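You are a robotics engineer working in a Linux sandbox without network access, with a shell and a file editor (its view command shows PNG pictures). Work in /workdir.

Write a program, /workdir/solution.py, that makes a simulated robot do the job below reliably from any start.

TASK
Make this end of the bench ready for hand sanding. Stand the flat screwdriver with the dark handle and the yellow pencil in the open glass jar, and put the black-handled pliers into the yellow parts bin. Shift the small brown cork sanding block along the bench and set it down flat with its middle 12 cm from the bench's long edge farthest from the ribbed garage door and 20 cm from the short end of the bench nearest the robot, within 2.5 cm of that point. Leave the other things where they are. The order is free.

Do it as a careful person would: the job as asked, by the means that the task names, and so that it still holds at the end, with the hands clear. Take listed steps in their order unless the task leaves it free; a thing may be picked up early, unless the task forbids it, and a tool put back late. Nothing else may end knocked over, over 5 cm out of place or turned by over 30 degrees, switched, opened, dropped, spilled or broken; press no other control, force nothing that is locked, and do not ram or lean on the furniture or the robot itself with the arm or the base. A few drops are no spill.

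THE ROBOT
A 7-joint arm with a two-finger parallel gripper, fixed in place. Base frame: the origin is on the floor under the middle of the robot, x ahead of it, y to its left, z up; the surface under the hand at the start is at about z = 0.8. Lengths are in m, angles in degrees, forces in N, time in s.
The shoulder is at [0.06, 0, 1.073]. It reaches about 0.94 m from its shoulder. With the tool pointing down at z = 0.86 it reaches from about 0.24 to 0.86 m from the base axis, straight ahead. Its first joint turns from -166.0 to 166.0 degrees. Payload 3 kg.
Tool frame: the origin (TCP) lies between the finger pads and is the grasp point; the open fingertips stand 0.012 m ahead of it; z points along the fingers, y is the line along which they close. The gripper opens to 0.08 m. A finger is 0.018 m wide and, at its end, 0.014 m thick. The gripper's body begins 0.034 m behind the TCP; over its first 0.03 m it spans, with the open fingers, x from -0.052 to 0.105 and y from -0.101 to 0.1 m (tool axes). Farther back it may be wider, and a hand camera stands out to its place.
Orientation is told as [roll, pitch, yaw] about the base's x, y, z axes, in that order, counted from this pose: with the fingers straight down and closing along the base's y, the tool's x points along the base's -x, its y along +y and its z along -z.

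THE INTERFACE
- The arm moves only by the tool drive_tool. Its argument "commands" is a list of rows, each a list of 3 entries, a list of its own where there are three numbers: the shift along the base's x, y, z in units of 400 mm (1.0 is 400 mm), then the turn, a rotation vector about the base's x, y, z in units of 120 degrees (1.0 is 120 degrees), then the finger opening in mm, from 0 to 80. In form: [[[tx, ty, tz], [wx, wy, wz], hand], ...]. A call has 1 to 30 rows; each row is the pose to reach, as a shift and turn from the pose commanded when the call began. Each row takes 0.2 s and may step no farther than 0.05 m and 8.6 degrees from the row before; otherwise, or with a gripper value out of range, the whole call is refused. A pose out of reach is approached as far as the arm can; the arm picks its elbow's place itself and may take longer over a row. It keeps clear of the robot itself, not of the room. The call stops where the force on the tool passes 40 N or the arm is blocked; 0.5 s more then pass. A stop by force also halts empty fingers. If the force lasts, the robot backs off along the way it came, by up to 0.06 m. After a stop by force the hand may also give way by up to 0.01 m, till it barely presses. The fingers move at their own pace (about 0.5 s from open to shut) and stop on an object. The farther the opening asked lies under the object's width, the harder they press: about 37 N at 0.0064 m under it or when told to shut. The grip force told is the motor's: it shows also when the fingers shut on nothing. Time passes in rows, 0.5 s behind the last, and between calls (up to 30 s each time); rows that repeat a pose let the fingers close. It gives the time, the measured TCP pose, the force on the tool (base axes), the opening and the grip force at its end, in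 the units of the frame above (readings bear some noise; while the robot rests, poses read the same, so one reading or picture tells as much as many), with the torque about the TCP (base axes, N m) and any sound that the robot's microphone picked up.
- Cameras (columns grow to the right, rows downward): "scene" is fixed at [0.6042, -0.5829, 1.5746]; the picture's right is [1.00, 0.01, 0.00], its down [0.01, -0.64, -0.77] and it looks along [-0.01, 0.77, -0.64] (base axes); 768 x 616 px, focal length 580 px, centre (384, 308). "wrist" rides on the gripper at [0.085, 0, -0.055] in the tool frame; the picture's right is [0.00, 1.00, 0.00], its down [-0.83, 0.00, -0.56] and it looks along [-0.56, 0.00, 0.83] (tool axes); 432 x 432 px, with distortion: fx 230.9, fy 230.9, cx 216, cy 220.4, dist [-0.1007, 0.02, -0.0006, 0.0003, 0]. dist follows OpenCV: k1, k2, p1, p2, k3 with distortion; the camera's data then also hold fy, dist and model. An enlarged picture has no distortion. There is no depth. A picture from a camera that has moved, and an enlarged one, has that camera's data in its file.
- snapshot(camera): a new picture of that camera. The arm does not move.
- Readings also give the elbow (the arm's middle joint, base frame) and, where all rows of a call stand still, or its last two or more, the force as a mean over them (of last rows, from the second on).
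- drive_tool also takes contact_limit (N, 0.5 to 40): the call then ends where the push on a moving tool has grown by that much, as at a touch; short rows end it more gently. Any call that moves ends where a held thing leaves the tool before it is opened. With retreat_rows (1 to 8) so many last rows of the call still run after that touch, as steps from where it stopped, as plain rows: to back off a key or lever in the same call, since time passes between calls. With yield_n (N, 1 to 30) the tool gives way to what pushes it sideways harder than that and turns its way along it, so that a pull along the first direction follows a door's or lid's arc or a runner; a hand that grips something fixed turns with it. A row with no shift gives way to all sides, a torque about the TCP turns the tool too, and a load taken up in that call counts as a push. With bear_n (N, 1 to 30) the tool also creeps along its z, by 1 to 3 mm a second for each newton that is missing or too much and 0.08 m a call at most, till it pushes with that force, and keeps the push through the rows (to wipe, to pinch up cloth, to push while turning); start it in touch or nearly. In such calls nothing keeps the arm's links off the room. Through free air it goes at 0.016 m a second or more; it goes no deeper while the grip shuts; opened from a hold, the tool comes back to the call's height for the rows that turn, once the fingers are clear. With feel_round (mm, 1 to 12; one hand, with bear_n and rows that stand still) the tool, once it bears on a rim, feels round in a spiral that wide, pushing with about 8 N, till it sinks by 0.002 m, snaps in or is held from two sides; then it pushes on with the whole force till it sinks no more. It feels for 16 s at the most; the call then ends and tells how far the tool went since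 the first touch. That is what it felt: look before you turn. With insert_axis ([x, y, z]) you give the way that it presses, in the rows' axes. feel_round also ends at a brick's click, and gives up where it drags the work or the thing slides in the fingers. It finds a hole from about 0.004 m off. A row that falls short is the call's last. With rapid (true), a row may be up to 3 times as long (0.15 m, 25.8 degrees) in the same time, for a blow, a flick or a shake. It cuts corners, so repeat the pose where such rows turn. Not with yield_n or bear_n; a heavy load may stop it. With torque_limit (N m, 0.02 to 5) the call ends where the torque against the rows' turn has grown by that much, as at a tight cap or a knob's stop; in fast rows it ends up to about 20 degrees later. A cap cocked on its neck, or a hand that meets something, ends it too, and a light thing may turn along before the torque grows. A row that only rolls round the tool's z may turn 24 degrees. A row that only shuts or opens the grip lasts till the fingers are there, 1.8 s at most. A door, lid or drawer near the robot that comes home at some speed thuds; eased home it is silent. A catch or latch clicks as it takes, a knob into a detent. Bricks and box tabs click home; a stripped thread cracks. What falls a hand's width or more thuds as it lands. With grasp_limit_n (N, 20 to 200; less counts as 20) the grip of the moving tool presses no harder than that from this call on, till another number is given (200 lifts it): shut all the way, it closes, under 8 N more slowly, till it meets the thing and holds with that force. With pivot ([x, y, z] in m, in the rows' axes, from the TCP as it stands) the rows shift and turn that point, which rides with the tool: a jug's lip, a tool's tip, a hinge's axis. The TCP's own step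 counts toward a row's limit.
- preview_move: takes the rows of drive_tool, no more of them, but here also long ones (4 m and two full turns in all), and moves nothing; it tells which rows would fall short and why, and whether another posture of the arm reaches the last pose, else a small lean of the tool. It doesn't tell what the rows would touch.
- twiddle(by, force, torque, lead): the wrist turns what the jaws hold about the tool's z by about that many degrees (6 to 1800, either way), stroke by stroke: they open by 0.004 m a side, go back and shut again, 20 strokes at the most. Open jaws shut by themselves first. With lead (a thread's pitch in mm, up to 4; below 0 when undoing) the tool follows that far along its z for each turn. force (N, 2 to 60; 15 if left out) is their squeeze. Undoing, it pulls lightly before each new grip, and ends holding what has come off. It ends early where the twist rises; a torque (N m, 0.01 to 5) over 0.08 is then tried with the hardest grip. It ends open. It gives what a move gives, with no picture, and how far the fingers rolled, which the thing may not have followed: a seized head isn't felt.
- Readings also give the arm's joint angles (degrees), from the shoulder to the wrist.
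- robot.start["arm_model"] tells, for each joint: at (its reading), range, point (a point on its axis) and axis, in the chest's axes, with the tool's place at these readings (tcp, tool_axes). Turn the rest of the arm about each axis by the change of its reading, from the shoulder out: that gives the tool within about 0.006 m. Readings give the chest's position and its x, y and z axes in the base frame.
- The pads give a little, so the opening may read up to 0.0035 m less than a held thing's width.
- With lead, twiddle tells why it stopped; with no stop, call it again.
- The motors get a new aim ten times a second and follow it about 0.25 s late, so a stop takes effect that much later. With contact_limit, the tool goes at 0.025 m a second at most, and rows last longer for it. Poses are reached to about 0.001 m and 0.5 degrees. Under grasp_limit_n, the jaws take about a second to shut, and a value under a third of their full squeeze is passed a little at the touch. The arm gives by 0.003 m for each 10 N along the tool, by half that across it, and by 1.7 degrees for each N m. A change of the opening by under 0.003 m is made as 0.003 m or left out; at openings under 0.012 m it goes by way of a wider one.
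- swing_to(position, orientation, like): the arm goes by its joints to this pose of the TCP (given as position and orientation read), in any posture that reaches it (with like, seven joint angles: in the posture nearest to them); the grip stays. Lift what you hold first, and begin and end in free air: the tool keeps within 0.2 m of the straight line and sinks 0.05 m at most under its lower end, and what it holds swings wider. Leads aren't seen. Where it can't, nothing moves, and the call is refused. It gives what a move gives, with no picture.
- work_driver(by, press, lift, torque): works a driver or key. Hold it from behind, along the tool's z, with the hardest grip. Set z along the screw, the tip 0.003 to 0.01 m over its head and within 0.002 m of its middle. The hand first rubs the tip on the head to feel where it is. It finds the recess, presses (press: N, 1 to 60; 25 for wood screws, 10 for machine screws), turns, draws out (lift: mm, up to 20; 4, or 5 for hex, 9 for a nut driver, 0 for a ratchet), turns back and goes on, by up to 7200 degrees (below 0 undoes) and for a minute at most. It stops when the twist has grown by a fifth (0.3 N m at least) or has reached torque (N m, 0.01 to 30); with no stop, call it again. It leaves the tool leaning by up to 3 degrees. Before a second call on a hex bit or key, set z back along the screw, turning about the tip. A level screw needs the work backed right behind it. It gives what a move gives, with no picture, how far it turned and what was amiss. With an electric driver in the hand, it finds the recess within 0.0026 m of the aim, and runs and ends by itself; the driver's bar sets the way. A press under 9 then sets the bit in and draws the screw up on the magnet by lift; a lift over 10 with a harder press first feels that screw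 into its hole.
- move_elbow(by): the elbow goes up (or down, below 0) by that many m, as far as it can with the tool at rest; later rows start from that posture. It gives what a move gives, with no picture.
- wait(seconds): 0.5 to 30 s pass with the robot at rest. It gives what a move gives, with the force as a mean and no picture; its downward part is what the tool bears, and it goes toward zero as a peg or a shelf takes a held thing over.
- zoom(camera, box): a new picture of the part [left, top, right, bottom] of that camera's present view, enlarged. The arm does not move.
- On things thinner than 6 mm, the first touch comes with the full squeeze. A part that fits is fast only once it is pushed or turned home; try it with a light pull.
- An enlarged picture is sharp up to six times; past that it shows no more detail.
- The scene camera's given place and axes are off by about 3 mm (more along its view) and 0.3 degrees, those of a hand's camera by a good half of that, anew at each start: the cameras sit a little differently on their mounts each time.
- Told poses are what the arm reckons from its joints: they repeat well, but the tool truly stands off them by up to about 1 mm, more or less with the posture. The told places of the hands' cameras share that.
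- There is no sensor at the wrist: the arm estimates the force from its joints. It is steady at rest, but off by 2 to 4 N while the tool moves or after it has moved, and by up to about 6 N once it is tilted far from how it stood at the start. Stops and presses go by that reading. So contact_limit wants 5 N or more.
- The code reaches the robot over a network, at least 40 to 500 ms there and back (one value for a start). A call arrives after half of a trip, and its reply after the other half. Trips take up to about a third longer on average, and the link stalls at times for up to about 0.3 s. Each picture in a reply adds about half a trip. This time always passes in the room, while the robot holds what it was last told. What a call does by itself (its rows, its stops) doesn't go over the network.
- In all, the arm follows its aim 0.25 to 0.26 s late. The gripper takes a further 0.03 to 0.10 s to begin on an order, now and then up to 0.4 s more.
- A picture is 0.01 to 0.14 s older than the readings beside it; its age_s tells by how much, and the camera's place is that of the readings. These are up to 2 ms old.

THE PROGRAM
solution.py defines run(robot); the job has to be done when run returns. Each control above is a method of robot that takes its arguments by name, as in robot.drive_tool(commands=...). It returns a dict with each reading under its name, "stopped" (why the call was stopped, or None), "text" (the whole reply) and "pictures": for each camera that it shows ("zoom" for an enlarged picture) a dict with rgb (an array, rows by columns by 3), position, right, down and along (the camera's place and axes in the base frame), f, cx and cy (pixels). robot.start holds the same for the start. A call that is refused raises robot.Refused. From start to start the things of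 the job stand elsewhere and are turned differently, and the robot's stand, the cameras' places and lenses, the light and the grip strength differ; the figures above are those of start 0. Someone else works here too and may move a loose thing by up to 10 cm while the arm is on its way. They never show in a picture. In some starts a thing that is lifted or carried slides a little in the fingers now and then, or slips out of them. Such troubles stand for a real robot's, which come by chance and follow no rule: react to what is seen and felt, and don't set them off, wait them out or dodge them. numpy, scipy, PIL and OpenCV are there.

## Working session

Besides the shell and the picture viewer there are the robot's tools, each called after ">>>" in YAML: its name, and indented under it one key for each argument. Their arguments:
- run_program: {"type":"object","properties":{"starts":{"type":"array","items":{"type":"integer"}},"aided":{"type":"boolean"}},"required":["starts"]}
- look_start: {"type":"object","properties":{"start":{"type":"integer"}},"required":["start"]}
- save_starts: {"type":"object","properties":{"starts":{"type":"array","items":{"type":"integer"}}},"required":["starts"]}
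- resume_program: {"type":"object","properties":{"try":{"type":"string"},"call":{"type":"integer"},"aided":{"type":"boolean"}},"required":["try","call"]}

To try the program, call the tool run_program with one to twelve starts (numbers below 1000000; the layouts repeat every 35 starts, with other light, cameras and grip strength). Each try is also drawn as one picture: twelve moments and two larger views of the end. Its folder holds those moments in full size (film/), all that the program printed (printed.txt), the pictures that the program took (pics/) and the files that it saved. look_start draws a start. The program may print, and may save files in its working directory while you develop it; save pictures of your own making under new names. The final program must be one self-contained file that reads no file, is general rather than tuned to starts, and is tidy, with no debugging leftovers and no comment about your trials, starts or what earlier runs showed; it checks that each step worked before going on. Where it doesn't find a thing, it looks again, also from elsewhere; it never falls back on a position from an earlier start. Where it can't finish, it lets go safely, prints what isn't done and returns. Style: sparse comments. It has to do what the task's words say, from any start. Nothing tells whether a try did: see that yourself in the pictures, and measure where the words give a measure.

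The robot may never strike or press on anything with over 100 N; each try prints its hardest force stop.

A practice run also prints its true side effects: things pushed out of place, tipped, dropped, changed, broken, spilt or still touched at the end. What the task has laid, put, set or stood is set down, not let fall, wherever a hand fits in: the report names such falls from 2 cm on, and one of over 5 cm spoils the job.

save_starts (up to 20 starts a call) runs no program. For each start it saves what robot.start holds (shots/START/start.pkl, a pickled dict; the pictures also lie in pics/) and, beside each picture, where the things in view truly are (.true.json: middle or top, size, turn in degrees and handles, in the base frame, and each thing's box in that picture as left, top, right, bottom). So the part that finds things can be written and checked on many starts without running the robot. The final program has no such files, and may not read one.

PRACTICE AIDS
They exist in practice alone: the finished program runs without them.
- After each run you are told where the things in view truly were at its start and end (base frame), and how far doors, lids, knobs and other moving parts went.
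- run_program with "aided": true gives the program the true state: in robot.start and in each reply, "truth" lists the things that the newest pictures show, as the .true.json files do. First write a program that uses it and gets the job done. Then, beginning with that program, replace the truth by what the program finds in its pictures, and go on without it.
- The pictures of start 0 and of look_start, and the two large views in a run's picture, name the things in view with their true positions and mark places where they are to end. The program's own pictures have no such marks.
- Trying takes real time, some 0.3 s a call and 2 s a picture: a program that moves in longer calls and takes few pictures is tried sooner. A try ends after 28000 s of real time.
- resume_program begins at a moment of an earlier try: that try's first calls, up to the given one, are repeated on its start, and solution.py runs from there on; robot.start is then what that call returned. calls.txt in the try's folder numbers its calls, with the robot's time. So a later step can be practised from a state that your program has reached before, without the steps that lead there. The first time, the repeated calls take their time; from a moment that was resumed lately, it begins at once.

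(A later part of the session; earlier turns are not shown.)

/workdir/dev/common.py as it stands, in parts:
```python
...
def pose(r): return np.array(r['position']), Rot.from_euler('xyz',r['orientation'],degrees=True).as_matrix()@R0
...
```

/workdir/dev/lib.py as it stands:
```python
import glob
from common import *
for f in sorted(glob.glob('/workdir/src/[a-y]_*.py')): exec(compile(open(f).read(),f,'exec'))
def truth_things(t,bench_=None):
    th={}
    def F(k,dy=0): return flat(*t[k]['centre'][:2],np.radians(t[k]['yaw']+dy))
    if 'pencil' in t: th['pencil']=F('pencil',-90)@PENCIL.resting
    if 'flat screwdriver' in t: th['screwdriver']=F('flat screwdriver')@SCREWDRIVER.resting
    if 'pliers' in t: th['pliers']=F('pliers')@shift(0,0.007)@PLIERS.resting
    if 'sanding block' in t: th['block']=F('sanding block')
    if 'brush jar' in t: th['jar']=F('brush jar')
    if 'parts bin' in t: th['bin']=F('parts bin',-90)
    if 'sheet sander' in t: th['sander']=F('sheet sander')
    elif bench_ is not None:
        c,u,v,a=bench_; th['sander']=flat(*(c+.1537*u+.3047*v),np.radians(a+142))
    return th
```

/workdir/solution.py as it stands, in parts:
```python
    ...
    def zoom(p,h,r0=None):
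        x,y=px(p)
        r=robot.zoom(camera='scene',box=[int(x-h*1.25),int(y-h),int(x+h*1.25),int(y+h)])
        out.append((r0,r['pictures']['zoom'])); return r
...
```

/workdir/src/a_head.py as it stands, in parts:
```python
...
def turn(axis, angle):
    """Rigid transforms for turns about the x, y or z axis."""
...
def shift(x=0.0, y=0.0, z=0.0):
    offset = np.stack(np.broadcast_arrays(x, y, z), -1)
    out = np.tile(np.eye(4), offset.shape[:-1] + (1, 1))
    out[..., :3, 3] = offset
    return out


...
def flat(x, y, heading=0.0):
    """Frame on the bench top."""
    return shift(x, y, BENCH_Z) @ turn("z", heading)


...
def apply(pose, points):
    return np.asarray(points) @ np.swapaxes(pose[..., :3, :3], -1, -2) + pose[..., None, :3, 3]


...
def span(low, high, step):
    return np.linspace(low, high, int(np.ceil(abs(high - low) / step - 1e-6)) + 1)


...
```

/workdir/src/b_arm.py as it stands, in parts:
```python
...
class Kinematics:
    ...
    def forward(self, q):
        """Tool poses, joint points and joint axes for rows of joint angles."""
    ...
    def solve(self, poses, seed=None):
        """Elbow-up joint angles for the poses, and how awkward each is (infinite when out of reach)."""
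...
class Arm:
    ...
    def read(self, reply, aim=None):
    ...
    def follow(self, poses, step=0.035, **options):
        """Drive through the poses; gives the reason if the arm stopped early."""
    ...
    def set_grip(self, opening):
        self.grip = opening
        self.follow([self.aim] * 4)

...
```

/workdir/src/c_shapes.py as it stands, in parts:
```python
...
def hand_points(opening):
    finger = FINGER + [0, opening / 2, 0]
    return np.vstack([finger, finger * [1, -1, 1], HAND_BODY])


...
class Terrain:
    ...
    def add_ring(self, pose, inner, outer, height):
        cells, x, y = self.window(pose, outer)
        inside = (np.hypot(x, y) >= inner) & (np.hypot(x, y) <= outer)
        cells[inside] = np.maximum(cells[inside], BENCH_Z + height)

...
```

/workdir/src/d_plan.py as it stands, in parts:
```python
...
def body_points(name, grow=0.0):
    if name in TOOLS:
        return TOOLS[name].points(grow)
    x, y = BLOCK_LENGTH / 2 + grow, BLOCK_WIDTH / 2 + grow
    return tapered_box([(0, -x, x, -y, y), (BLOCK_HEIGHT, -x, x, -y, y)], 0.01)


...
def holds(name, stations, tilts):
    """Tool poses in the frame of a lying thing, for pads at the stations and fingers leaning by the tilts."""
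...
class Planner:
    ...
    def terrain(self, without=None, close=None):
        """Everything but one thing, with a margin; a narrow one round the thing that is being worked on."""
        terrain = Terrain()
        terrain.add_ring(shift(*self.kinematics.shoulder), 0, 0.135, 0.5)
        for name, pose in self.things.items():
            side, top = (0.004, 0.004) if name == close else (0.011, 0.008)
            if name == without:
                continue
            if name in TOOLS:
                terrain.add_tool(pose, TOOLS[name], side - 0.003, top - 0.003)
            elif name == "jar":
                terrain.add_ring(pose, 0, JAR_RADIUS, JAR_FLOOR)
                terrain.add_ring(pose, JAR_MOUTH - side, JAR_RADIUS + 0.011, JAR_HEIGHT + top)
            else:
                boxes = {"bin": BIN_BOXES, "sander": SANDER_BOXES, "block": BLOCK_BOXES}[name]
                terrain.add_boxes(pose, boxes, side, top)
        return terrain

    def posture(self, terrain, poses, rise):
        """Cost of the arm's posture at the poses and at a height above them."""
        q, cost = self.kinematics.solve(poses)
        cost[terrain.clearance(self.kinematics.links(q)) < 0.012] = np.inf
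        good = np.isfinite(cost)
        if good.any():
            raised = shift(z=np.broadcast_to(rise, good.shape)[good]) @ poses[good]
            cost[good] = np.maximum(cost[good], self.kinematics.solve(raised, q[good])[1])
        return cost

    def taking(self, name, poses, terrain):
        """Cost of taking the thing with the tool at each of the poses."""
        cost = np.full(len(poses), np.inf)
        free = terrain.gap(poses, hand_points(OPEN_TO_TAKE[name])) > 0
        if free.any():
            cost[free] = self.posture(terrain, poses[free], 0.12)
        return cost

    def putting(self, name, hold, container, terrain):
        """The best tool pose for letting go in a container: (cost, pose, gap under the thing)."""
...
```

```bash
cd /workdir/dev; sed -i 's/c+.1537\*u/c+.0895*u/' lib.py; python3 - <<'E'
import re
p='/workdir/src/d_plan.py'; s=open(p).read()
s=s.replace("        terrain.add_ring(shift(*self.kinematics.shoulder), 0, 0.135, 0.5)\n","")
s=s.replace("""        good = np.isfinite(cost)
""","""        from_column = np.linalg.norm(apply(poses, HAND_BODY[::5])[..., :2] - self.kinematics.shoulder[:2], axis=-1)
        cost += np.where(from_column.min(1) < 0.14, np.inf, 20 * np.maximum(0, 0.2 - from_column.min(1)))
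        good = np.isfinite(cost)
""")
open(p,'w').write(s)
E
python3 t_plan.py | tail -35
```

```text
 0 | penc inf  (best 0.6 s-63 t45 F gap0)| scre 1.2 s-86 t18 F gap0 (best 1.0 s-87 t45 B gap0)| plie inf  (best 7.2 s-69 t-15 F gap0) | block 0.1 5s
 1 | penc inf  (best 0.6 s-63 t45 F gap0)| scre 1.3 s-60 t3 F gap0 (best 1.0 s-87 t45 B gap0)| plie inf  (best inf s-69 t-15 B gap0) | block 0.1 5s
 2 | penc inf  (best 0.6 s-63 t45 F gap0)| scre 1.1 s-87 t33 F gap0 (best 1.0 s-87 t45 F gap0)| plie inf  (best 6.8 s-71 t15 F gap0) | block 0.0 5s
 3 | penc inf  (best 0.6 s-63 t45 F gap0)| scre 1.2 s-86 t18 F gap0 (best 1.0 s-87 t45 F gap0)| plie 7.6 s-69 t-15 F gap2 (best 7.2 s-69 t-15 B gap0) | block 0.0 5s
 4 | penc inf  (best 1.0 s-63 t45 F gap0)| scre 1.0 s-87 t33 F gap0 (best 1.0 s-87 t33 F gap0)| plie 4.3 s-72 t30 B gap0 (best 4.3 s-72 t30 B gap0) | block inf 5s
 5 | penc 2.9 s-62 t20 F gap14 (best 0.6 s-63 t45 F gap0)| scre 1.1 s-87 t33 F gap0 (best 0.9 s-87 t45 F gap0)| plie 5.9 s-71 t15 F gap0 (best 4.5 s-72 t30 F gap0) | block 0.0 6s
 6 | penc inf  (best 3.4 s-63 t32 F gap14)| scre 1.7 s-85 t3 B gap0 (best 1.1 s-87 t45 B gap0)| plie inf  (best 6.2 s-70 t0 B gap0) | block 0.0 4s
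 7 | penc 2.9 s-62 t20 F gap14 (best 0.6 s-63 t45 F gap0)| scre 1.0 s-87 t45 F gap0 (best 1.0 s-87 t45 F gap0)| plie 8.3 s-69 t-15 F gap18 (best 4.9 s-72 t30 B gap6) | block 0.0 5s
 8 | penc 1.6 s-63 t32 F gap6 (best 0.6 s-63 t45 F gap0)| scre 1.2 s-86 t18 B gap0 (best 0.9 s-87 t45 F gap0)| plie 4.3 s-72 t30 F gap0 (best 4.3 s-72 t30 F gap0) | block 0.0 6s
 9 | penc inf  (best 0.6 s-63 t45 F gap0)| scre 1.1 s-87 t45 F gap0 (best 1.0 s-87 t45 F gap0)| plie inf  (best inf s-69 t-15 B gap0) | block 0.1 5s
10 | penc inf  (best 0.6 s-63 t45 F gap0)| scre 1.2 s-86 t18 F gap0 (best 1.0 s-87 t45 F gap0)| plie 7.2 s-69 t-15 B gap0 (best 7.2 s-69 t-15 B gap0) | block 0.0 5s
11 | penc inf  (best 0.6 s-63 t45 F gap0)| scre 1.1 s-86 t18 F gap0 (best 0.9 s-87 t45 B gap0)| plie 4.4 s-72 t30 B gap0 (best 4.3 s-72 t30 B gap0) | block 0.0 6s
12 | penc inf  (best 1.3 s-63 t45 F gap1)| scre 1.2 s-86 t18 B gap0 (best 1.1 s-87 t33 F gap0)| plie 6.4 s-71 t15 F gap0 (best 5.7 s-72 t30 B gap6) | block 0.0 5s
13 | penc inf  (best 0.6 s-63 t45 F gap0)| scre 1.2 s-86 t18 F gap0 (best 1.0 s-87 t45 F gap0)| plie 5.9 s-70 t0 F gap1 (best 5.9 s-70 t0 F gap1) | block 0.0 7s
14 | penc inf  (best 0.6 s-63 t45 F gap0)| scre 1.1 s-86 t18 F gap0 (best 1.0 s-87 t45 F gap0)| plie 5.7 s-70 t0 F gap1 (best 4.7 s-72 t30 B gap0) | block 0.0 8s
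15 | penc 2.9 s-62 t20 F gap14 (best 0.9 s-63 t45 F gap0)| scre 1.0 s-87 t33 F gap0 (best 1.0 s-87 t33 F gap0)| plie inf  (best 5.9 s-72 t30 B gap14) | block 0.0 6s
16 | penc inf  (best 0.6 s-63 t45 F gap0)| scre 1.3 s-61 t18 F gap0 (best 1.0 s-87 t45 F gap0)| plie inf  (best 6.6 s-70 t0 B gap0) | block 0.0 7s
17 | penc inf  (best 0.6 s-63 t45 F gap0)| scre 1.1 s-87 t33 F gap0 (best 1.0 s-87 t45 F gap0)| plie 7.4 s-69 t-15 F gap0 (best 4.3 s-72 t30 B gap0) | block 0.0 7s
18 | penc inf  (best 0.6 s-63 t45 F gap0)| scre 1.1 s-86 t18 F gap0 (best 1.0 s-87 t45 B gap0)| plie 6.1 s-70 t0 F gap1 (best 5.6 s-72 t30 B gap6) | block 0.2 5s
19 | penc 2.9 s-62 t20 F gap14 (best 0.9 s-63 t45 F gap0)| scre 1.2 s-86 t18 F gap0 (best 1.0 s-87 t33 F gap0)| plie 4.9 s-71 t15 F gap0 (best 4.3 s-72 t30 B gap0) | block 0.0 5s
20 | penc inf  (best 0.6 s-63 t45 F gap0)| scre 1.1 s-86 t18 F gap0 (best 1.0 s-87 t45 F gap0)| plie 5.7 s-70 t0 F gap1 (best 4.8 s-72 t30 B gap0) | block 0.1 6s
21 | penc 1.5 s-63 t32 F gap6 (best 0.6 s-63 t45 F gap0)| scre 1.4 s-61 t18 F gap0 (best 1.0 s-87 t45 F gap0)| plie 8.7 s-70 t0 B gap0 (best 8.2 s-70 t0 B gap0) | block 0.0 7s
22 | penc inf  (best 0.6 s-63 t45 F gap0)| scre 1.3 s-60 t3 F gap0 (best 1.0 s-87 t45 F gap0)| plie 4.3 s-72 t30 F gap0 (best 4.3 s-72 t30 F gap0) | block 0.0 5s
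23 | penc inf  (best 0.6 s-63 t45 F gap0)| scre 1.1 s-86 t18 F gap0 (best 0.9 s-87 t45 B gap0)| plie 4.4 s-72 t30 F gap0 (best 4.3 s-72 t30 B gap0) | block 0.0 6s
24 | penc 2.9 s-62 t20 F gap14 (best 0.6 s-63 t45 F gap0)| scre 1.2 s-86 t18 F gap0 (best 1.0 s-87 t45 B gap0)| plie 6.1 s-70 t0 B gap1 (best 6.1 s-70 t0 B gap1) | block 0.1 5s
25 | penc 1.5 s-63 t32 F gap6 (best 0.9 s-63 t45 F gap0)| scre 1.0 s-87 t33 F gap0 (best 1.0 s-87 t33 B gap0)| plie 9.0 s-69 t-15 B gap6 (best 7.3 s-70 t0 B gap0) | block 0.0 6s
26 | penc inf  (best 0.8 s-63 t45 F gap0)| scre 1.2 s-86 t18 F gap0 (best 0.9 s-87 t45 B gap0)| plie inf  (best 6.6 s-70 t0 B gap0) | block 0.0 5s
27 | penc inf  (best 1.3 s-63 t45 F gap1)| scre 1.2 s-86 t18 F gap0 (best 1.1 s-87 t33 F gap0)| plie 8.4 s-69 t-15 B gap0 (best 7.5 s-69 t-15 B gap0) | block 0.0 6s
28 | penc 1.9 s-63 t32 F gap6 (best 1.7 s-63 t45 F gap1)| scre 1.1 s-87 t45 F gap0 (best 1.1 s-87 t45 F gap0)| plie 7.8 s-71 t15 F gap0 (best 7.7 s-71 t15 F gap0) | block 0.0 5s
29 | penc inf  (best 0.9 s-63 t45 F gap0)| scre 1.2 s-86 t18 F gap0 (best 1.0 s-87 t33 B gap0)| plie 6.9 s-70 t0 F gap1 (best 4.3 s-72 t30 B gap0) | block 0.0 5s
30 | penc 0.8 s-63 t45 F gap0 (best 0.6 s-63 t45 F gap0)| scre 1.0 s-87 t45 F gap0 (best 1.0 s-87 t45 B gap0)| plie 4.5 s-72 t30 F gap0 (best 4.3 s-72 t30 F gap0) | block 0.0 8s
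31 | penc inf  (best 1.3 s-63 t45 F gap1)| scre 1.2 s-86 t18 B gap0 (best 1.0 s-87 t33 F gap0)| plie 4.3 s-72 t30 B gap0 (best 4.3 s-72 t30 B gap0) | block inf 7s
32 | penc 2.9 s-62 t20 F gap14 (best 0.6 s-63 t45 F gap0)| scre 1.3 s-61 t18 F gap0 (best 1.0 s-87 t45 B gap0)| plie 8.0 s-69 t-15 B gap0 (best 6.3 s-70 t0 B gap0) | block 0.0 5s
33 | penc 4.1 s-62 t20 F gap16 (best 3.5 s-63 t32 F gap14)| scre 1.5 s-62 t33 B gap0 (best 1.1 s-87 t45 B gap0)| plie 4.3 s-72 t30 F gap0 (best 4.3 s-72 t30 F gap0) | block 0.1 6s
34 | penc inf  (best 0.6 s-63 t45 F gap0)| scre 1.0 s-87 t45 F gap0 (best 1.0 s-87 t45 F gap0)| plie 7.1 s-70 t0 B gap0 (best 6.4 s-70 t0 B gap0) | block inf 7s
```

```bash
cd /workdir; cat > dev/exp1.py <<'E'

def truth_things(t):
    th={}
    def F(k,dy=0): return flat(*t[k]['centre'][:2],np.radians(t[k]['yaw']+dy))
    if 'pencil' in t: th['pencil']=F('pencil',-90)@PENCIL.resting
    if 'flat screwdriver' in t: th['screwdriver']=F('flat screwdriver')@SCREWDRIVER.resting
    if 'pliers' in t: th['pliers']=F('pliers')@shift(0,0.007)@PLIERS.resting
    if 'sanding block' in t: th['block']=F('sanding block')
    if 'brush jar' in t: th['jar']=F('brush jar')
    if 'parts bin' in t: th['bin']=F('parts bin',-90)
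    if 'sheet sander' in t: th['sander']=F('sheet sander')
    return th
TN={'pencil':'pencil','screwdriver':'flat screwdriver','pliers':'pliers','block':'sanding block'}
class Spy:
    def __init__(s,r): s.r=r; s.start=r.start; s.Refused=r.Refused; s.t={x['name']:x for x in r.start['truth']}; s.watch=None; s.n=0
    def __getattr__(s,k):
        def f(**a):
            o=getattr(s.r,k)(**a); s.n+=1
            for x in o.get('truth',[]):
                old=s.t.get(x['name'])
                if old and 'centre' in x and x['name']!=TN.get(s.watch) and np.linalg.norm(np.subtract(old['centre'],x['centre']))>.004: print('   MOVED',x['name'],old['centre'],x['centre'],old.get('yaw'),x.get('yaw'))
                s.t[x['name']]=x
            if 'position' in o:
                w=s.t.get(TN.get(s.watch)); m=''
                if w:
                    R=Rotation.from_euler('xyz',o['orientation'],degrees=True).as_matrix()@TOOL_DOWN
                    m=f"{s.watch} {w['centre']} y{w['yaw']} t{w['tilt']} inhand {(R.T@(np.array(w['centre'])-o['position'])*1000).round(0)}"
                print(s.n,k,o['time'],o['position'],'F',o['wrist_force'],'op',o['opening'],o['grasp_force'],m,o['stopped'] or '',o.get('sound',''))
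            return o
        return f
def run(robot):
    robot=Spy(robot); arm=Arm(robot); K=arm.kinematics
    things=truth_things(robot.t); pl=Planner(K,things)
    def zoomat(p,h=70):
        sc=robot.start['pictures']['scene']; d=np.array(p)-sc['position']; z=d@sc['along']
        x,y=sc['cx']+sc['f']*(d@sc['right'])/z, sc['cy']+sc['f']*(d@sc['down'])/z
        x=np.clip(x,h*1.25,768-h*1.25); y=np.clip(y,h,616-h)
        robot.zoom(camera='scene',box=[int(x-h*1.25),int(y-h),int(x+h*1.25),int(y+h)])
    def ceil(pose,pts): return shift(z=max(0,0.985-apply(pose,pts)[:,2].min()))@pose
    def travel(goal,load=None):
        pts=hand_points(arm.grip) if load is None else np.vstack([hand_points(arm.grip),load])
        a=ceil(arm.aim,pts); print('up',arm.follow([a])); b=ceil(goal,pts)
        q1=K.solve(b[None])[0][0]; q0=arm.joints
        ts=span(0,1,1/(np.abs(q1-q0).max()/0.12+1))[1:]
        P=K.forward(q0+ts[:,None]*(q1-q0))[0]; P[:,:3,3]=a[:3,3]+ts[:,None]*(b[:3,3]-a[:3,3]); P[-1]=b
        print('travel',arm.follow([ceil(p,pts) for p in P]),np.degrees(q1).round(),np.degrees(arm.joints).round())
    def pick(name,H):
        robot.watch=name
        hs=np.vstack([holds(name,*h) for h in H]); tk=pl.taking(name,things[name]@hs,pl.terrain(close=name)); print(tk)
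        h=hs[np.argmin(tk+0.01*(hs[:,0,0]<0))]
        arm.grip=OPEN_TO_TAKE[name]; travel(things[name]@h)
        for dz in (0.07,0.015):
            robot.snapshot(camera='scene'); things.update(truth_things(robot.t)); arm.follow([shift(z=dz)@things[name]@h])
        robot.snapshot(camera='scene'); things.update(truth_things(robot.t)); g=things[name]@h
        if name in('pencil','pliers'):
            arm.follow([shift(z=.004)@g],contact_limit=6)
            print('touch',arm.follow([shift(z=-.006)@g],step=.0015,contact_limit=6),(arm.pose[2,3]-g[2,3])*1000)
            arm.follow([shift(z=.0008)@arm.pose])
        else: arm.follow([g],contact_limit=8)
        arm.set_grip(0); zoomat(g[:3,3]); robot.snapshot(camera='wrist')
        arm.follow([shift(z=.04)@arm.aim]); return h
    def put(name,h,cont,pose,extra):
        load=apply(np.linalg.inv(h),body_points(name))
        travel(pose,load); zoomat(arm.pose[:3,3]-.05*UP,120); robot.snapshot(camera='wrist')
        arm.follow([shift(z=extra+.03)@pose],contact_limit=7)
        print('down',arm.follow([shift(z=extra)@pose],step=.003,contact_limit=7))
        zoomat(arm.pose[:3,3]-.05*UP,120)
        arm.set_grip(OPEN_TO_LEAVE[name]); robot.wait(seconds=1); zoomat(arm.pose[:3,3]-.05*UP,120)
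        arm.follow([shift(z=.08)@arm.aim]); things.pop(name)
    h=pick('pencil',[([-.061],[45])]); c,p,g=pl.putting('pencil',h,'jar',pl.terrain('pencil','jar')); put('pencil',h,'jar',p,0.035)
    h=pick('screwdriver',[([-.085],[30])]); c,p,g=pl.putting('screwdriver',h,'jar',pl.terrain('screwdriver','jar')); put('screwdriver',h,'jar',p,-0.004)
    h=pick('pliers',[([-.07],[30])]); c,p,g=pl.putting('pliers',h,'bin',pl.terrain('pliers','bin')); put('pliers',h,'bin',p,-0.002)
    travel(shift(-.1,0,.1)@arm.aim)
E
cat src/[a-d]_*.py dev/exp1.py > solution.py
```

```text
(no output)
```

>>> run_program:
  starts: [30]
  aided: true

```text
start 30: the program ran to its end; ended at 126 s after 77 calls; force stops 0; side effects: pliers was let fall 4 cm into its place; picture: runs/005_start30/film.png
truly, at the start (base frame, m): flat screwdriver middle [0.569, 0.236, 0.813], turned 147.0 degrees; brush jar middle [0.743, -0.174, 0.879], turned -123.0 degrees; pencil middle [0.609, 0.111, 0.804], turned -167.0 degrees; pliers middle [0.325, 0.364, 0.808], turned -21.0 degrees; parts bin middle [0.382, -0.219, 0.862], turned -6.0 degrees; sanding block middle [0.592, 0.369, 0.815], turned 180.0 degrees; bench top top [1.44, -0.021, 0.8], turned 180.0 degrees; sheet sander switch middle [0.337, 0.069, 0.969], slid to 0.0 (shut 0.0, open 0.01); sheet sander middle [0.33, 0.074, 0.883], turned -38.0 degrees; front paper clamp middle [0.44, 0.019, 0.819], turned to -0.0 degrees (shut 0.0, open 70.0); rear paper clamp middle [0.297, 0.13, 0.819], turned to -0.0 degrees (shut 0.0, open 70.0)
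truly, at the end (base frame, m): flat screwdriver middle [0.743, -0.175, 0.904], turned -101.0 degrees; brush jar middle [0.743, -0.174, 0.879], turned -123.0 degrees; pencil middle [0.749, -0.173, 0.87], turned -102.0 degrees; pliers middle [0.387, -0.225, 0.812], turned 85.0 degrees; parts bin middle [0.382, -0.219, 0.862], turned -6.0 degrees; sanding block middle [0.592, 0.369, 0.815], turned 180.0 degrees; sheet sander switch middle [0.337, 0.069, 0.969], slid to 0.0 (shut 0.0, open 0.01); sheet sander middle [0.33, 0.074, 0.883], turned -38.0 degrees; front paper clamp middle [0.44, 0.019, 0.819], turned to -0.0 degrees (shut 0.0, open 70.0)
truly, parts that move: sheet sander switch slides from 0 (shut) to 10 (open) mm: 0 at the start, 0 to 0 on the way, 0 at the end; front paper clamp turns from 0 (shut) to 70 (open) degrees: -0 at the start, -0 to -0 on the way, -0 at the end; rear paper clamp turns from 0 (shut) to 70 (open) degrees: -0 at the start, -0 to -0 on the way, -0 at the end
drive_tool 90.8 [0.2607, 0.3959, 0.8153] F [0.1, -1.2, 0.2] op 0.0762 0.1 pliers [0.325, 0.364, 0.808] y-21.0 t1 inhand [58.  7. 42.] stopped in row 6: the force on the tool changed by as much as was asked; the commanded pose now lies on the row's line, as far along as the tool got 
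touch stopped in row 6: the force on the tool changed by as much as was asked; the commanded pose now lies on the row's line, as far along as the tool got -0.5923048454132829
59 drive_tool 91.7 [0.2608, 0.396, 0.8163] F [-0.2, -1.0, -0.1] op 0.0762 0.1 pliers [0.325, 0.364, 0.808] y-21.0 t1 inhand [58.  7. 43.]  
60 drive_tool 93.5 [0.2606, 0.3958, 0.8162] F [0.0, -1.1, -0.2] op 0.0539 36.9 pliers [0.326, 0.364, 0.808] y-20.0 t1 inhand [59.  6. 44.]  
63 drive_tool 95.2 [0.2599, 0.3963, 0.8559] F [2.0, -1.7, -1.8] op 0.0539 36.7 pliers [0.325, 0.364, 0.847] y-20.0 t1 inhand [58.  7. 44.]  
64 drive_tool 97.3 [0.2599, 0.396, 1.0004] F [0.2, -2.2, -2.3] op 0.0539 37.3 pliers [0.325, 0.364, 0.991] y-20.0 t1 inhand [58.  7. 44.]  
up None
65 drive_tool 103.4 [0.3347, -0.0363, 1.0777] F [1.1, -1.4, -2.0] op 0.0538 36.5 pliers [0.278, -0.033, 1.031] y-178.0 t34 inhand [59.  7. 44.]  
66 drive_tool 107.2 [0.3761, -0.2764, 1.0743] F [0.3, -0.7, -0.9] op 0.0538 36.8 pliers [0.389, -0.219, 1.03] y85.0 t29 inhand [58.  7. 44.]  
travel None [-41. -22.   0. 141.  -0.  61.  55.] [-36. -22.  -4. 141.  -2.  61.  56.]
69 drive_tool 114.5 [0.3752, -0.276, 0.925] F [-0.7, -1.2, -0.8] op 0.0538 36.9 pliers [0.388, -0.219, 0.881] y85.0 t30 inhand [58.  7. 44.]  
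70 drive_tool 117.5 [0.3761, -0.2766, 0.8958] F [1.0, -2.5, 0.3] op 0.0538 37.2 pliers [0.389, -0.219, 0.851] y85.0 t30 inhand [59.  7. 45.]  
down None
72 drive_tool 119.8 [0.376, -0.2768, 0.8949] F [1.1, -2.1, 1.6] op 0.0658 0.1 pliers [0.387, -0.225, 0.812] y85.0 t1 inhand [53.  5. 83.]  
73 wait 121.5 [0.376, -0.2768, 0.8949] F [1.1, -2.1, 1.6] op 0.0658 0.2 pliers [0.387, -0.225, 0.812] y85.0 t1 inhand [53.  5. 83.]  
75 drive_tool 123.1 [0.3755, -0.2763, 0.9754] F [-0.3, -0.9, 0.4] op 0.0658 0.0 pliers [0.387, -0.225, 0.812] y85.0 t1 inhand [ 52.   6. 163.]  
76 drive_tool 124.1 [0.3755, -0.2761, 0.9969] F [0.9, 1.0, -0.1] op 0.0658 0.0 pliers [0.387, -0.225, 0.812] y85.0 t1 inhand [ 52.   6. 185.]  
up None
77 drive_tool 125.7 [0.2758, -0.2758, 1.0756] F [0.6, 0.0, 0.8] op 0.0658 0.0 pliers [0.387, -0.225, 0.812] y85.0 t1 inhand [ 63. 104. 264.]  
travel None [-52. -36.   0. 152.  -0.  64.  44.] [-41. -37. -10. 152.  -6.  64.  50.]
```

```bash
cd /workdir/runs/005_start30; cut -c1-210 printed.txt | head -75; ls pics | grep png | tr '\n' ' '
```

```text
[       inf 0.13142996]
1 drive_tool 1.3 [0.4277, 0.0271, 1.217] F [0.0, 0.0, 0.0] op 0.0258 0.0 pencil [0.609, 0.111, 0.804] y-167.0 t90 inhand [-180.   84.  413.]  
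up None
2 drive_tool 5.7 [0.6239, 0.0494, 0.9999] F [-0.4, -0.2, 0.6] op 0.0258 0.1 pencil [0.609, 0.111, 0.804] y-167.0 t90 inhand [-93.  -1. 184.]  
travel None [ -9.  17.   2. 110.  42.  77.  50.] [ -5.  17.  -3. 110.  43.  77.  50.]
4 drive_tool 7.5 [0.6237, 0.0496, 0.8861] F [-1.8, 1.2, 1.3] op 0.0258 0.1 pencil [0.609, 0.111, 0.804] y-167.0 t90 inhand [-13.  -0. 103.]  
6 drive_tool 9.0 [0.6239, 0.0497, 0.8312] F [-0.8, 0.5, 1.1] op 0.0258 0.1 pencil [0.609, 0.111, 0.804] y-167.0 t90 inhand [26. -1. 64.]  
8 drive_tool 10.4 [0.6234, 0.0498, 0.8196] F [-1.1, -0.5, 0.5] op 0.0258 0.0 pencil [0.609, 0.111, 0.804] y-167.0 t90 inhand [34. -0. 55.]  
9 drive_tool 12.4 [0.6233, 0.0497, 0.8154] F [-1.3, -0.9, 0.8] op 0.0258 0.0 pencil [0.609, 0.111, 0.804] y-167.0 t90 inhand [37. -0. 52.] stopped in row 6: the force on the tool changed by as much as was asked
touch stopped in row 6: the force on the tool changed by as much as was asked; the commanded pose now lies on the row's line, as far along as the tool got -0.4492424049176158
10 drive_tool 13.5 [0.6233, 0.05, 0.8166] F [-1.4, -0.2, -0.4] op 0.0258 0.1 pencil [0.609, 0.111, 0.804] y-167.0 t90 inhand [36. -0. 53.]  
11 drive_tool 15.2 [0.6233, 0.05, 0.8165] F [-1.8, 0.5, 0.1] op 0.0064 37.1 pencil [0.609, 0.111, 0.804] y-167.0 t90 inhand [35. -0. 53.]  
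14 drive_tool 17.0 [0.6228, 0.0502, 0.8556] F [-1.6, -0.6, 0.0] op 0.0064 37.1 pencil [0.609, 0.111, 0.843] y-167.0 t90 inhand [35.  0. 53.]  
15 drive_tool 19.0 [0.6235, 0.0497, 1.0015] F [0.3, 0.5, -0.8] op 0.0064 37.0 pencil [0.61, 0.11, 0.989] y-167.0 t90 inhand [35.  0. 53.]  
up None
16 drive_tool 24.9 [0.7571, -0.1719, 1.1177] F [1.5, -1.4, 0.0] op 0.0064 36.5 pencil [0.747, -0.172, 1.055] y-78.0 t159 inhand [35.  1. 53.]  
travel None [-16.  17.   1.  95.  13.  46. -32.] [-12.  18.  -4.  95.  15.  46. -33.]
19 drive_tool 30.8 [0.7564, -0.1719, 1.0061] F [1.9, -1.8, 1.1] op 0.0064 36.4 pencil [0.746, -0.173, 0.943] y-78.0 t159 inhand [35.  0. 53.]  
20 drive_tool 33.7 [0.7563, -0.1721, 0.9759] F [0.3, -3.1, 2.0] op 0.0064 37.4 pencil [0.745, -0.173, 0.913] y-78.0 t159 inhand [36.  1. 53.]  
down None
22 drive_tool 35.6 [0.757, -0.1715, 0.9763] F [0.3, -2.8, 1.3] op 0.0144 0.0 pencil [0.751, -0.175, 0.872] y-78.0 t156 inhand [48. -2. 93.]  
23 wait 37.3 [0.757, -0.1715, 0.9764] F [0.3, -2.8, 1.3] op 0.0144 0.0 pencil [0.751, -0.177, 0.872] y-78.0 t156 inhand [48. -4. 93.]  
25 drive_tool 39.0 [0.7564, -0.1712, 1.0562] F [0.1, -2.0, -1.6] op 0.0144 0.0 pencil [0.751, -0.177, 0.872] y-78.0 t156 inhand [ 79.  -5. 166.]  
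[0.02679624 0.02679697]
26 drive_tool 40.1 [0.7565, -0.1713, 1.0564] F [0.0, -2.0, -1.2] op 0.0524 0.1 screwdriver [0.569, 0.236, 0.813] y147.0 t3 inhand [209. 432. 174.]  
up None
27 drive_tool 43.5 [0.6413, 0.1892, 0.9998] F [-2.6, -0.5, 1.5] op 0.0524 0.2 screwdriver [0.569, 0.236, 0.813] y147.0 t3 inhand [-20.   0. 205.]  
travel None [10. 28.  1. 89. 20. 86. 39.] [ 9. 28.  3. 89. 19. 86. 40.]
29 drive_tool 45.3 [0.642, 0.1888, 0.8879] F [-1.4, 1.4, 1.5] op 0.0524 0.0 screwdriver [0.569, 0.236, 0.813] y147.0 t3 inhand [ 37.  -0. 108.]  
31 drive_tool 46.9 [0.6418, 0.189, 0.8329] F [-1.1, 0.3, 1.8] op 0.0524 0.1 screwdriver [0.569, 0.236, 0.813] y147.0 t3 inhand [65. -0. 61.]  
33 drive_tool 48.6 [0.6421, 0.1888, 0.8177] F [-0.1, -0.5, 0.7] op 0.0524 0.1 screwdriver [0.569, 0.236, 0.813] y147.0 t3 inhand [73. -0. 48.]  
34 drive_tool 50.4 [0.6421, 0.1887, 0.8178] F [-0.1, -0.5, 0.7] op 0.0311 36.5 screwdriver [0.569, 0.236, 0.813] y147.0 t3 inhand [73. -0. 48.]  
37 drive_tool 52.1 [0.6417, 0.1891, 0.8573] F [-0.5, 0.1, -0.5] op 0.0311 36.5 screwdriver [0.568, 0.236, 0.853] y147.0 t3 inhand [73. -1. 48.]  
38 drive_tool 54.1 [0.6417, 0.1885, 1.0026] F [-0.6, 0.2, -0.7] op 0.0311 36.8 screwdriver [0.569, 0.236, 0.998] y147.0 t3 inhand [73.  0. 48.]  
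up None
39 drive_tool 59.2 [0.7472, -0.1525, 1.1753] F [0.1, -0.1, 0.1] op 0.0311 37.3 screwdriver [0.743, -0.17, 1.09] y-102.0 t77 inhand [73.  1. 48.]  
travel None [ -27.   36.    4.   58.   41.   98. -103.] [ -32.   36.   13.   58.   36.   96. -101.]
42 drive_tool 66.7 [0.7467, -0.1525, 1.0249] F [0.2, 0.6, -1.9] op 0.0311 37.6 screwdriver [0.743, -0.17, 0.939] y-100.0 t77 inhand [73.  1. 48.]  
43 drive_tool 69.5 [0.7465, -0.1521, 0.9952] F [-1.0, -1.5, -0.2] op 0.0311 37.2 screwdriver [0.743, -0.17, 0.91] y-100.0 t77 inhand [73.  1. 48.]  
down None
   MOVED pencil [0.751, -0.176, 0.872] [0.749, -0.173, 0.87] -79.0 -102.0
45 drive_tool 71.5 [0.7465, -0.1521, 0.9954] F [-1.0, -1.5, 0.8] op 0.0461 0.0 screwdriver [0.743, -0.175, 0.904] y-101.0 t68 inhand [81. -0. 49.]  
46 wait 73.2 [0.7465, -0.1521, 0.9954] F [-1.0, -1.5, 0.8] op 0.0461 0.0 screwdriver [0.743, -0.175, 0.904] y-101.0 t68 inhand [81. -0. 49.]  
48 drive_tool 75.0 [0.7465, -0.1524, 1.0754] F [0.1, -0.5, -0.6] op 0.0461 0.2 screwdriver [0.743, -0.175, 0.904] y-101.0 t68 inhand [137.  -0. 106.]  
[       inf 0.19379268]
49 drive_tool 76.1 [0.7465, -0.1524, 1.0753] F [0.1, -0.5, -0.5] op 0.0762 0.0 pliers [0.325, 0.364, 0.808] y-21.0 t1 inhand [-129.  496.  503.]  
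up None
50 drive_tool 82.9 [0.2908, 0.362, 1.0044] F [1.2, -3.0, -0.2] op 0.0762 0.2 pliers [0.325, 0.364, 0.808] y-21.0 t1 inhand [-65. -24. 187.]  
51 drive_tool 84.0 [0.2605, 0.3963, 1.0003] F [2.0, -1.4, -1.2] op 0.0762 0.1 pliers [0.325, 0.364, 0.808] y-21.0 t1 inhand [-35.   6. 202.]  
travel None [ 72. -10.   1. 143. -37.  56. -63.] [ 14. -20.  58. 144. -18.  49. -76.]
53 drive_tool 85.9 [0.2605, 0.3971, 0.8863] F [1.0, -2.2, 0.3] op 0.0762 0.0 pliers [0.325, 0.364, 0.808] y-21.0 t1 inhand [ 23.   8. 104.]  
55 drive_tool 87.3 [0.2604, 0.3963, 0.8307] F [0.8, -2.4, 0.9] op 0.0762 0.1 pliers [0.325, 0.364, 0.808] y-21.0 t1 inhand [51.  7. 56.]  
57 drive_tool 88.9 [0.2607, 0.3961, 0.8193] F [0.3, -2.1, 0.0] op 0.0762 0.0 pliers [0.325, 0.364, 0.808] y-21.0 t1 inhand [56.  7. 46.]  
58 drive_tool 90.8 [0.2607, 0.3959, 0.8153] F [0.1, -1.2, 0.2] op 0.0762 0.1 pliers [0.325, 0.364, 0.808] y-21.0 t1 inhand [58.  7. 42.] stopped in row 6: the force on the tool changed by as much as was asked; 
touch stopped in row 6: the force on the tool changed by as much as was asked; the commanded pose now lies on the row's line, as far along as the tool got -0.5923048454132829
59 drive_tool 91.7 [0.2608, 0.396, 0.8163] F [-0.2, -1.0, -0.1] op 0.0762 0.1 pliers [0.325, 0.364, 0.808] y-21.0 t1 inhand [58.  7. 43.]  
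60 drive_tool 93.5 [0.2606, 0.3958, 0.8162] F [0.0, -1.1, -0.2] op 0.0539 36.9 pliers [0.326, 0.364, 0.808] y-20.0 t1 inhand [59.  6. 44.]  
63 drive_tool 95.2 [0.2599, 0.3963, 0.8559] F [2.0, -1.7, -1.8] op 0.0539 36.7 pliers [0.325, 0.364, 0.847] y-20.0 t1 inhand [58.  7. 44.]  
64 drive_tool 97.3 [0.2599, 0.396, 1.0004] F [0.2, -2.2, -2.3] op 0.0539 37.3 pliers [0.325, 0.364, 0.991] y-20.0 t1 inhand [58.  7. 44.]  
up None
65 drive_tool 103.4 [0.3347, -0.0363, 1.0777] F [1.1, -1.4, -2.0] op 0.0538 36.5 pliers [0.278, -0.033, 1.031] y-178.0 t34 inhand [59.  7. 44.]  
66 drive_tool 107.2 [0.3761, -0.2764, 1.0743] F [0.3, -0.7, -0.9] op 0.0538 36.8 pliers [0.389, -0.219, 1.03] y85.0 t29 inhand [58.  7. 44.]  
travel None [-41. -22.   0. 141.  -0.  61.  55.] [-36. -22.  -4. 141.  -2.  61.  56.]
69 drive_tool 114.5 [0.3752, -0.276, 0.925] F [-0.7, -1.2, -0.8] op 0.0538 36.9 pliers [0.388, -0.219, 0.881] y85.0 t30 inhand [58.  7. 44.]  
70 drive_tool 117.5 [0.3761, -0.2766, 0.8958] F [1.0, -2.5, 0.3] op 0.0538 37.2 pliers [0.389, -0.219, 0.851] y85.0 t30 inhand [59.  7. 45.]  
down None
72 drive_tool 119.8 [0.376, -0.2768, 0.8949] F [1.1, -2.1, 1.6] op 0.0658 0.1 pliers [0.387, -0.225, 0.812] y85.0 t1 inhand [53.  5. 83.]  
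73 wait 121.5 [0.376, -0.2768, 0.8949] F [1.1, -2.1, 1.6] op 0.0658 0.2 pliers [0.387, -0.225, 0.812] y85.0 t1 inhand [53.  5. 83.]  
75 drive_tool 123.1 [0.3755, -0.2763, 0.9754] F [-0.3, -0.9, 0.4] op 0.0658 0.0 pliers [0.387, -0.225, 0.812] y85.0 t1 inhand [ 52.   6. 163.]  
76 drive_tool 124.1 [0.3755, -0.2761, 0.9969] F [0.9, 1.0, -0.1] op 0.0658 0.0 pliers [0.387, -0.225, 0.812] y85.0 t1 inhand [ 52.   6. 185.]  
up None
77 drive_tool 125.7 [0.2758, -0.2758, 1.0756] F [0.6, 0.0, 0.8] op 0.0658 0.0 pliers [0.387, -0.225, 0.812] y85.0 t1 inhand [ 63. 104. 264.]  
travel None [-52. -36.   0. 152.  -0.  64.  44.] [-41. -37. -10. 152.  -6.  64.  50.]
000_scene.png 000_wrist.png 004_scene.png 006_scene.png 008_scene.png 014_zoom.png 015_wrist.png 020_zoom.png 021_wrist.png 025_zoom.png 029_zoom.png 034_scene.png 036_scene.png 038_scene.png 041_zoom.png 042_wrist.png 048_zoom.png 049_wrist.png 053_zoom.png 057_zoom.png 063_scene.png 065_scene.png 067_scene.png 073_zoom.png 074_wrist.png 080_zoom.png 081_wrist.png 085_zoom.png 089_zoom.png 
```

```bash
cd /workdir; python3 - <<'E'
s=open('dev/exp1.py').read()
i=s.index("    h=pick('pencil'")
s=s[:i]+'''    robot.watch='pliers'; arm.grip=0; robot.snapshot(camera='scene'); things.update(truth_things(robot.t))
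    h=holds('pliers',[-.07],[30])[1]
    obj=things['bin']@shift(0,0,BIN_FLOOR+.006+.0865*np.sin(np.radians(50)))@turn('z',np.pi)@turn('y',np.radians(50))
    p=obj@h
    arm.follow([shift(z=.14)@p]); arm.follow([shift(z=.012)@p],contact_limit=7)
    print('down',arm.follow([shift(z=-.012)@p],step=.002,contact_limit=6))
    robot.wait(seconds=1); zoomat(arm.pose[:3,3]-.05*UP,120)
    arm.set_grip(.066); robot.wait(seconds=1); zoomat(arm.pose[:3,3]-.05*UP,120)
    arm.follow([shift(z=.1)@arm.aim])
'''
open('dev/exp2.py','w').write(s)
E
cat src/[a-d]_*.py dev/exp2.py > solution.py; sed -n 64,70p runs/005_start30/calls.txt
```

```text
64 97.3 s drive_tool
65 103.4 s drive_tool
66 107.2 s drive_tool
67 107.4 s zoom
68 107.8 s snapshot
69 114.5 s drive_tool
70 117.5 s drive_tool
```

>>> resume_program:
  try: "005_start30"
  call: 67
  aided: true

```text
start 30: the program crashed; ended at 120 s after 5 calls; force stops 0; side effects: bench pliers is still touched; bench pliers/arm is still touched; picture: runs/006_start30/film.png
truly, at the start (base frame, m): flat screwdriver middle [0.569, 0.236, 0.813], turned 147.0 degrees; brush jar middle [0.743, -0.174, 0.879], turned -123.0 degrees; pencil middle [0.609, 0.111, 0.804], turned -167.0 degrees; pliers middle [0.325, 0.364, 0.808], turned -21.0 degrees; parts bin middle [0.382, -0.219, 0.862], turned -6.0 degrees; sanding block middle [0.592, 0.369, 0.815], turned 180.0 degrees; bench top top [1.44, -0.021, 0.8], turned 180.0 degrees; sheet sander switch middle [0.337, 0.069, 0.969], slid to 0.0 (shut 0.0, open 0.01); sheet sander middle [0.33, 0.074, 0.883], turned -38.0 degrees; front paper clamp middle [0.44, 0.019, 0.819], turned to -0.0 degrees (shut 0.0, open 70.0); rear paper clamp middle [0.297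, 0.13, 0.819], turned to -0.0 degrees (shut 0.0, open 70.0)
truly, at the end (base frame, m): flat screwdriver middle [0.743, -0.175, 0.904], turned -101.0 degrees; brush jar middle [0.743, -0.174, 0.879], turned -123.0 degrees; pencil middle [0.749, -0.173, 0.87], turned -102.0 degrees; pliers middle [0.389, -0.219, 0.873], turned 84.0 degrees; parts bin middle [0.382, -0.218, 0.862], turned -6.0 degrees; sanding block middle [0.592, 0.369, 0.815], turned 180.0 degrees; front paper clamp middle [0.44, 0.019, 0.819], turned to -0.0 degrees (shut 0.0, open 70.0); sheet sander middle [0.33, 0.074, 0.883], turned -38.0 degrees; sheet sander switch middle [0.337, 0.069, 0.969], slid to 0.0 (shut 0.0, open 0.01); claw hammer middle [0.837, -0.354, 0.813], turned -180.0 degrees; rear paper clamp middle [0.297, 0.13, 0.819], turned to -0.0 degrees (shut 0.0, open 70.0)
truly, parts that move: sheet sander switch slides from 0 (shut) to 10 (open) mm: 0 at the start, 0 to 0 on the way, 0 at the end; front paper clamp turns from 0 (shut) to 70 (open) degrees: -0 at the start, -0 to -0 on the way, -0 at the end; rear paper clamp turns from 0 (shut) to 70 (open) degrees: -0 at the start, -0 to -0 on the way, -0 at the end
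2 drive_tool 109.2 [0.3779, -0.2578, 1.0754] F [1.2, -1.4, -1.4] op 0.0538 36.5 pliers [0.39, -0.219, 1.014] y84.0 t50 inhand [59.  8. 44.]  
3 drive_tool 115.0 [0.3779, -0.2584, 0.9477] F [-0.9, -1.9, -0.6] op 0.0538 37.0 pliers [0.389, -0.22, 0.886] y84.0 t50 inhand [58.  7. 45.]  
4 drive_tool 117.7 [0.378, -0.2579, 0.9339] F [0.4, -2.9, -0.2] op 0.0539 36.6 pliers [0.389, -0.219, 0.873] y84.0 t49 inhand [58.  7. 44.] stopped in row 10: the force on the tool changed by as much as was asked; the commanded pose now lies on the row's line, as far along as the tool got 
down stopped in row 10: the force on the tool changed by as much as was asked; the commanded pose now lies on the row's line, as far along as the tool got
5 wait 119.5 [0.3781, -0.258, 0.9341] F [0.4, -3.0, -0.3] op 0.0539 36.8 pliers [0.389, -0.219, 0.873] y84.0 t49 inhand [58.  6. 44.]  
Traceback (most recent call last):
  File "solution.py", line 528, in run
    robot.wait(seconds=1); zoomat(arm.pose[:3,3]-.05*UP,120)
                           ~~~~~~^^^^^^^^^^^^^^^^^^^^^^^^^^^
  File "solution.py", line 487, in zoomat
    sc=robot.start['pictures']['scene']; d=np.array(p)-sc['position']; z=d@sc['along']
       ~~~~~~~~~~~~~~~~~~~~~~~^^^^^^^^^
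KeyError: 'scene'
```

```bash
cd /workdir; sed -i "s/sc=robot.start\['pictures'\]\['scene'\]/sc=robot.snapshot(camera='scene')['pictures']['scene']/" dev/exp2.py; cat src/[a-d]_*.py dev/exp2.py > solution.py
```

```text
(no output)
```

>>> resume_program:
  try: "005_start30"
  call: 67
  aided: true

```text
start 30: the program ran to its end; ended at 126 s after 12 calls; force stops 0; side effects: none; picture: runs/007_start30/film.png
truly, at the start (base frame, m): flat screwdriver middle [0.569, 0.236, 0.813], turned 147.0 degrees; brush jar middle [0.743, -0.174, 0.879], turned -123.0 degrees; pencil middle [0.609, 0.111, 0.804], turned -167.0 degrees; pliers middle [0.325, 0.364, 0.808], turned -21.0 degrees; parts bin middle [0.382, -0.219, 0.862], turned -6.0 degrees; sanding block middle [0.592, 0.369, 0.815], turned 180.0 degrees; bench top top [1.44, -0.021, 0.8], turned 180.0 degrees; sheet sander switch middle [0.337, 0.069, 0.969], slid to 0.0 (shut 0.0, open 0.01); sheet sander middle [0.33, 0.074, 0.883], turned -38.0 degrees; front paper clamp middle [0.44, 0.019, 0.819], turned to -0.0 degrees (shut 0.0, open 70.0); rear paper clamp middle [0.297, 0.13, 0.819], turned to -0.0 degrees (shut 0.0, open 70.0)
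truly, at the end (base frame, m): flat screwdriver middle [0.743, -0.175, 0.904], turned -101.0 degrees; brush jar middle [0.743, -0.174, 0.879], turned -123.0 degrees; pencil middle [0.749, -0.173, 0.87], turned -102.0 degrees; pliers middle [0.39, -0.247, 0.812], turned 84.0 degrees; parts bin middle [0.382, -0.221, 0.862], turned -6.0 degrees; sanding block middle [0.592, 0.369, 0.815], turned 180.0 degrees; sheet sander switch middle [0.337, 0.069, 0.969], slid to 0.0 (shut 0.0, open 0.01); front paper clamp middle [0.44, 0.019, 0.819], turned to -0.0 degrees (shut 0.0, open 70.0); sheet sander middle [0.33, 0.074, 0.883], turned -38.0 degrees; claw hammer middle [0.837, -0.354, 0.813], turned -180.0 degrees
truly, parts that move: sheet sander switch slides from 0 (shut) to 10 (open) mm: 0 at the start, 0 to 0 on the way, 0 at the end; front paper clamp turns from 0 (shut) to 70 (open) degrees: -0 at the start, -0 to -0 on the way, -0 at the end; rear paper clamp turns from 0 (shut) to 70 (open) degrees: -0 at the start, -0 to -0 on the way, -0 at the end
2 drive_tool 109.2 [0.3777, -0.2584, 1.0759] F [0.9, -1.5, -1.3] op 0.0538 36.5 pliers [0.389, -0.219, 1.015] y84.0 t49 inhand [59.  7. 44.]  
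3 drive_tool 115.0 [0.378, -0.2584, 0.9471] F [-0.8, -1.7, -0.8] op 0.0538 37.0 pliers [0.389, -0.219, 0.886] y84.0 t49 inhand [59.  7. 44.]  
4 drive_tool 117.6 [0.3775, -0.2587, 0.9338] F [0.6, -3.4, 0.6] op 0.0538 36.5 pliers [0.389, -0.22, 0.873] y84.0 t49 inhand [58.  7. 44.] stopped in row 10: the force on the tool changed by as much as was asked; the commanded pose now lies on the row's line, as far along as the tool got 
down stopped in row 10: the force on the tool changed by as much as was asked; the commanded pose now lies on the row's line, as far along as the tool got
5 wait 119.5 [0.3781, -0.2583, 0.9337] F [0.2, -3.6, 1.1] op 0.0538 36.4 pliers [0.39, -0.219, 0.873] y84.0 t49 inhand [58.  7. 44.]  
8 drive_tool 121.9 [0.3781, -0.2583, 0.9337] F [0.4, -3.3, 2.2] op 0.0658 0.1 pliers [0.39, -0.247, 0.812] y84.0 t1 inhand [ 53.  10. 110.]  
9 wait 123.6 [0.3781, -0.2583, 0.9337] F [0.3, -3.3, 2.2] op 0.0658 0.0 pliers [0.39, -0.247, 0.812] y84.0 t1 inhand [ 53.  10. 110.]  
12 drive_tool 125.6 [0.3775, -0.2583, 1.0339] F [0.5, -0.5, 1.0] op 0.0658 0.0 pliers [0.39, -0.247, 0.812] y84.0 t1 inhand [ 86.  11. 205.]
```

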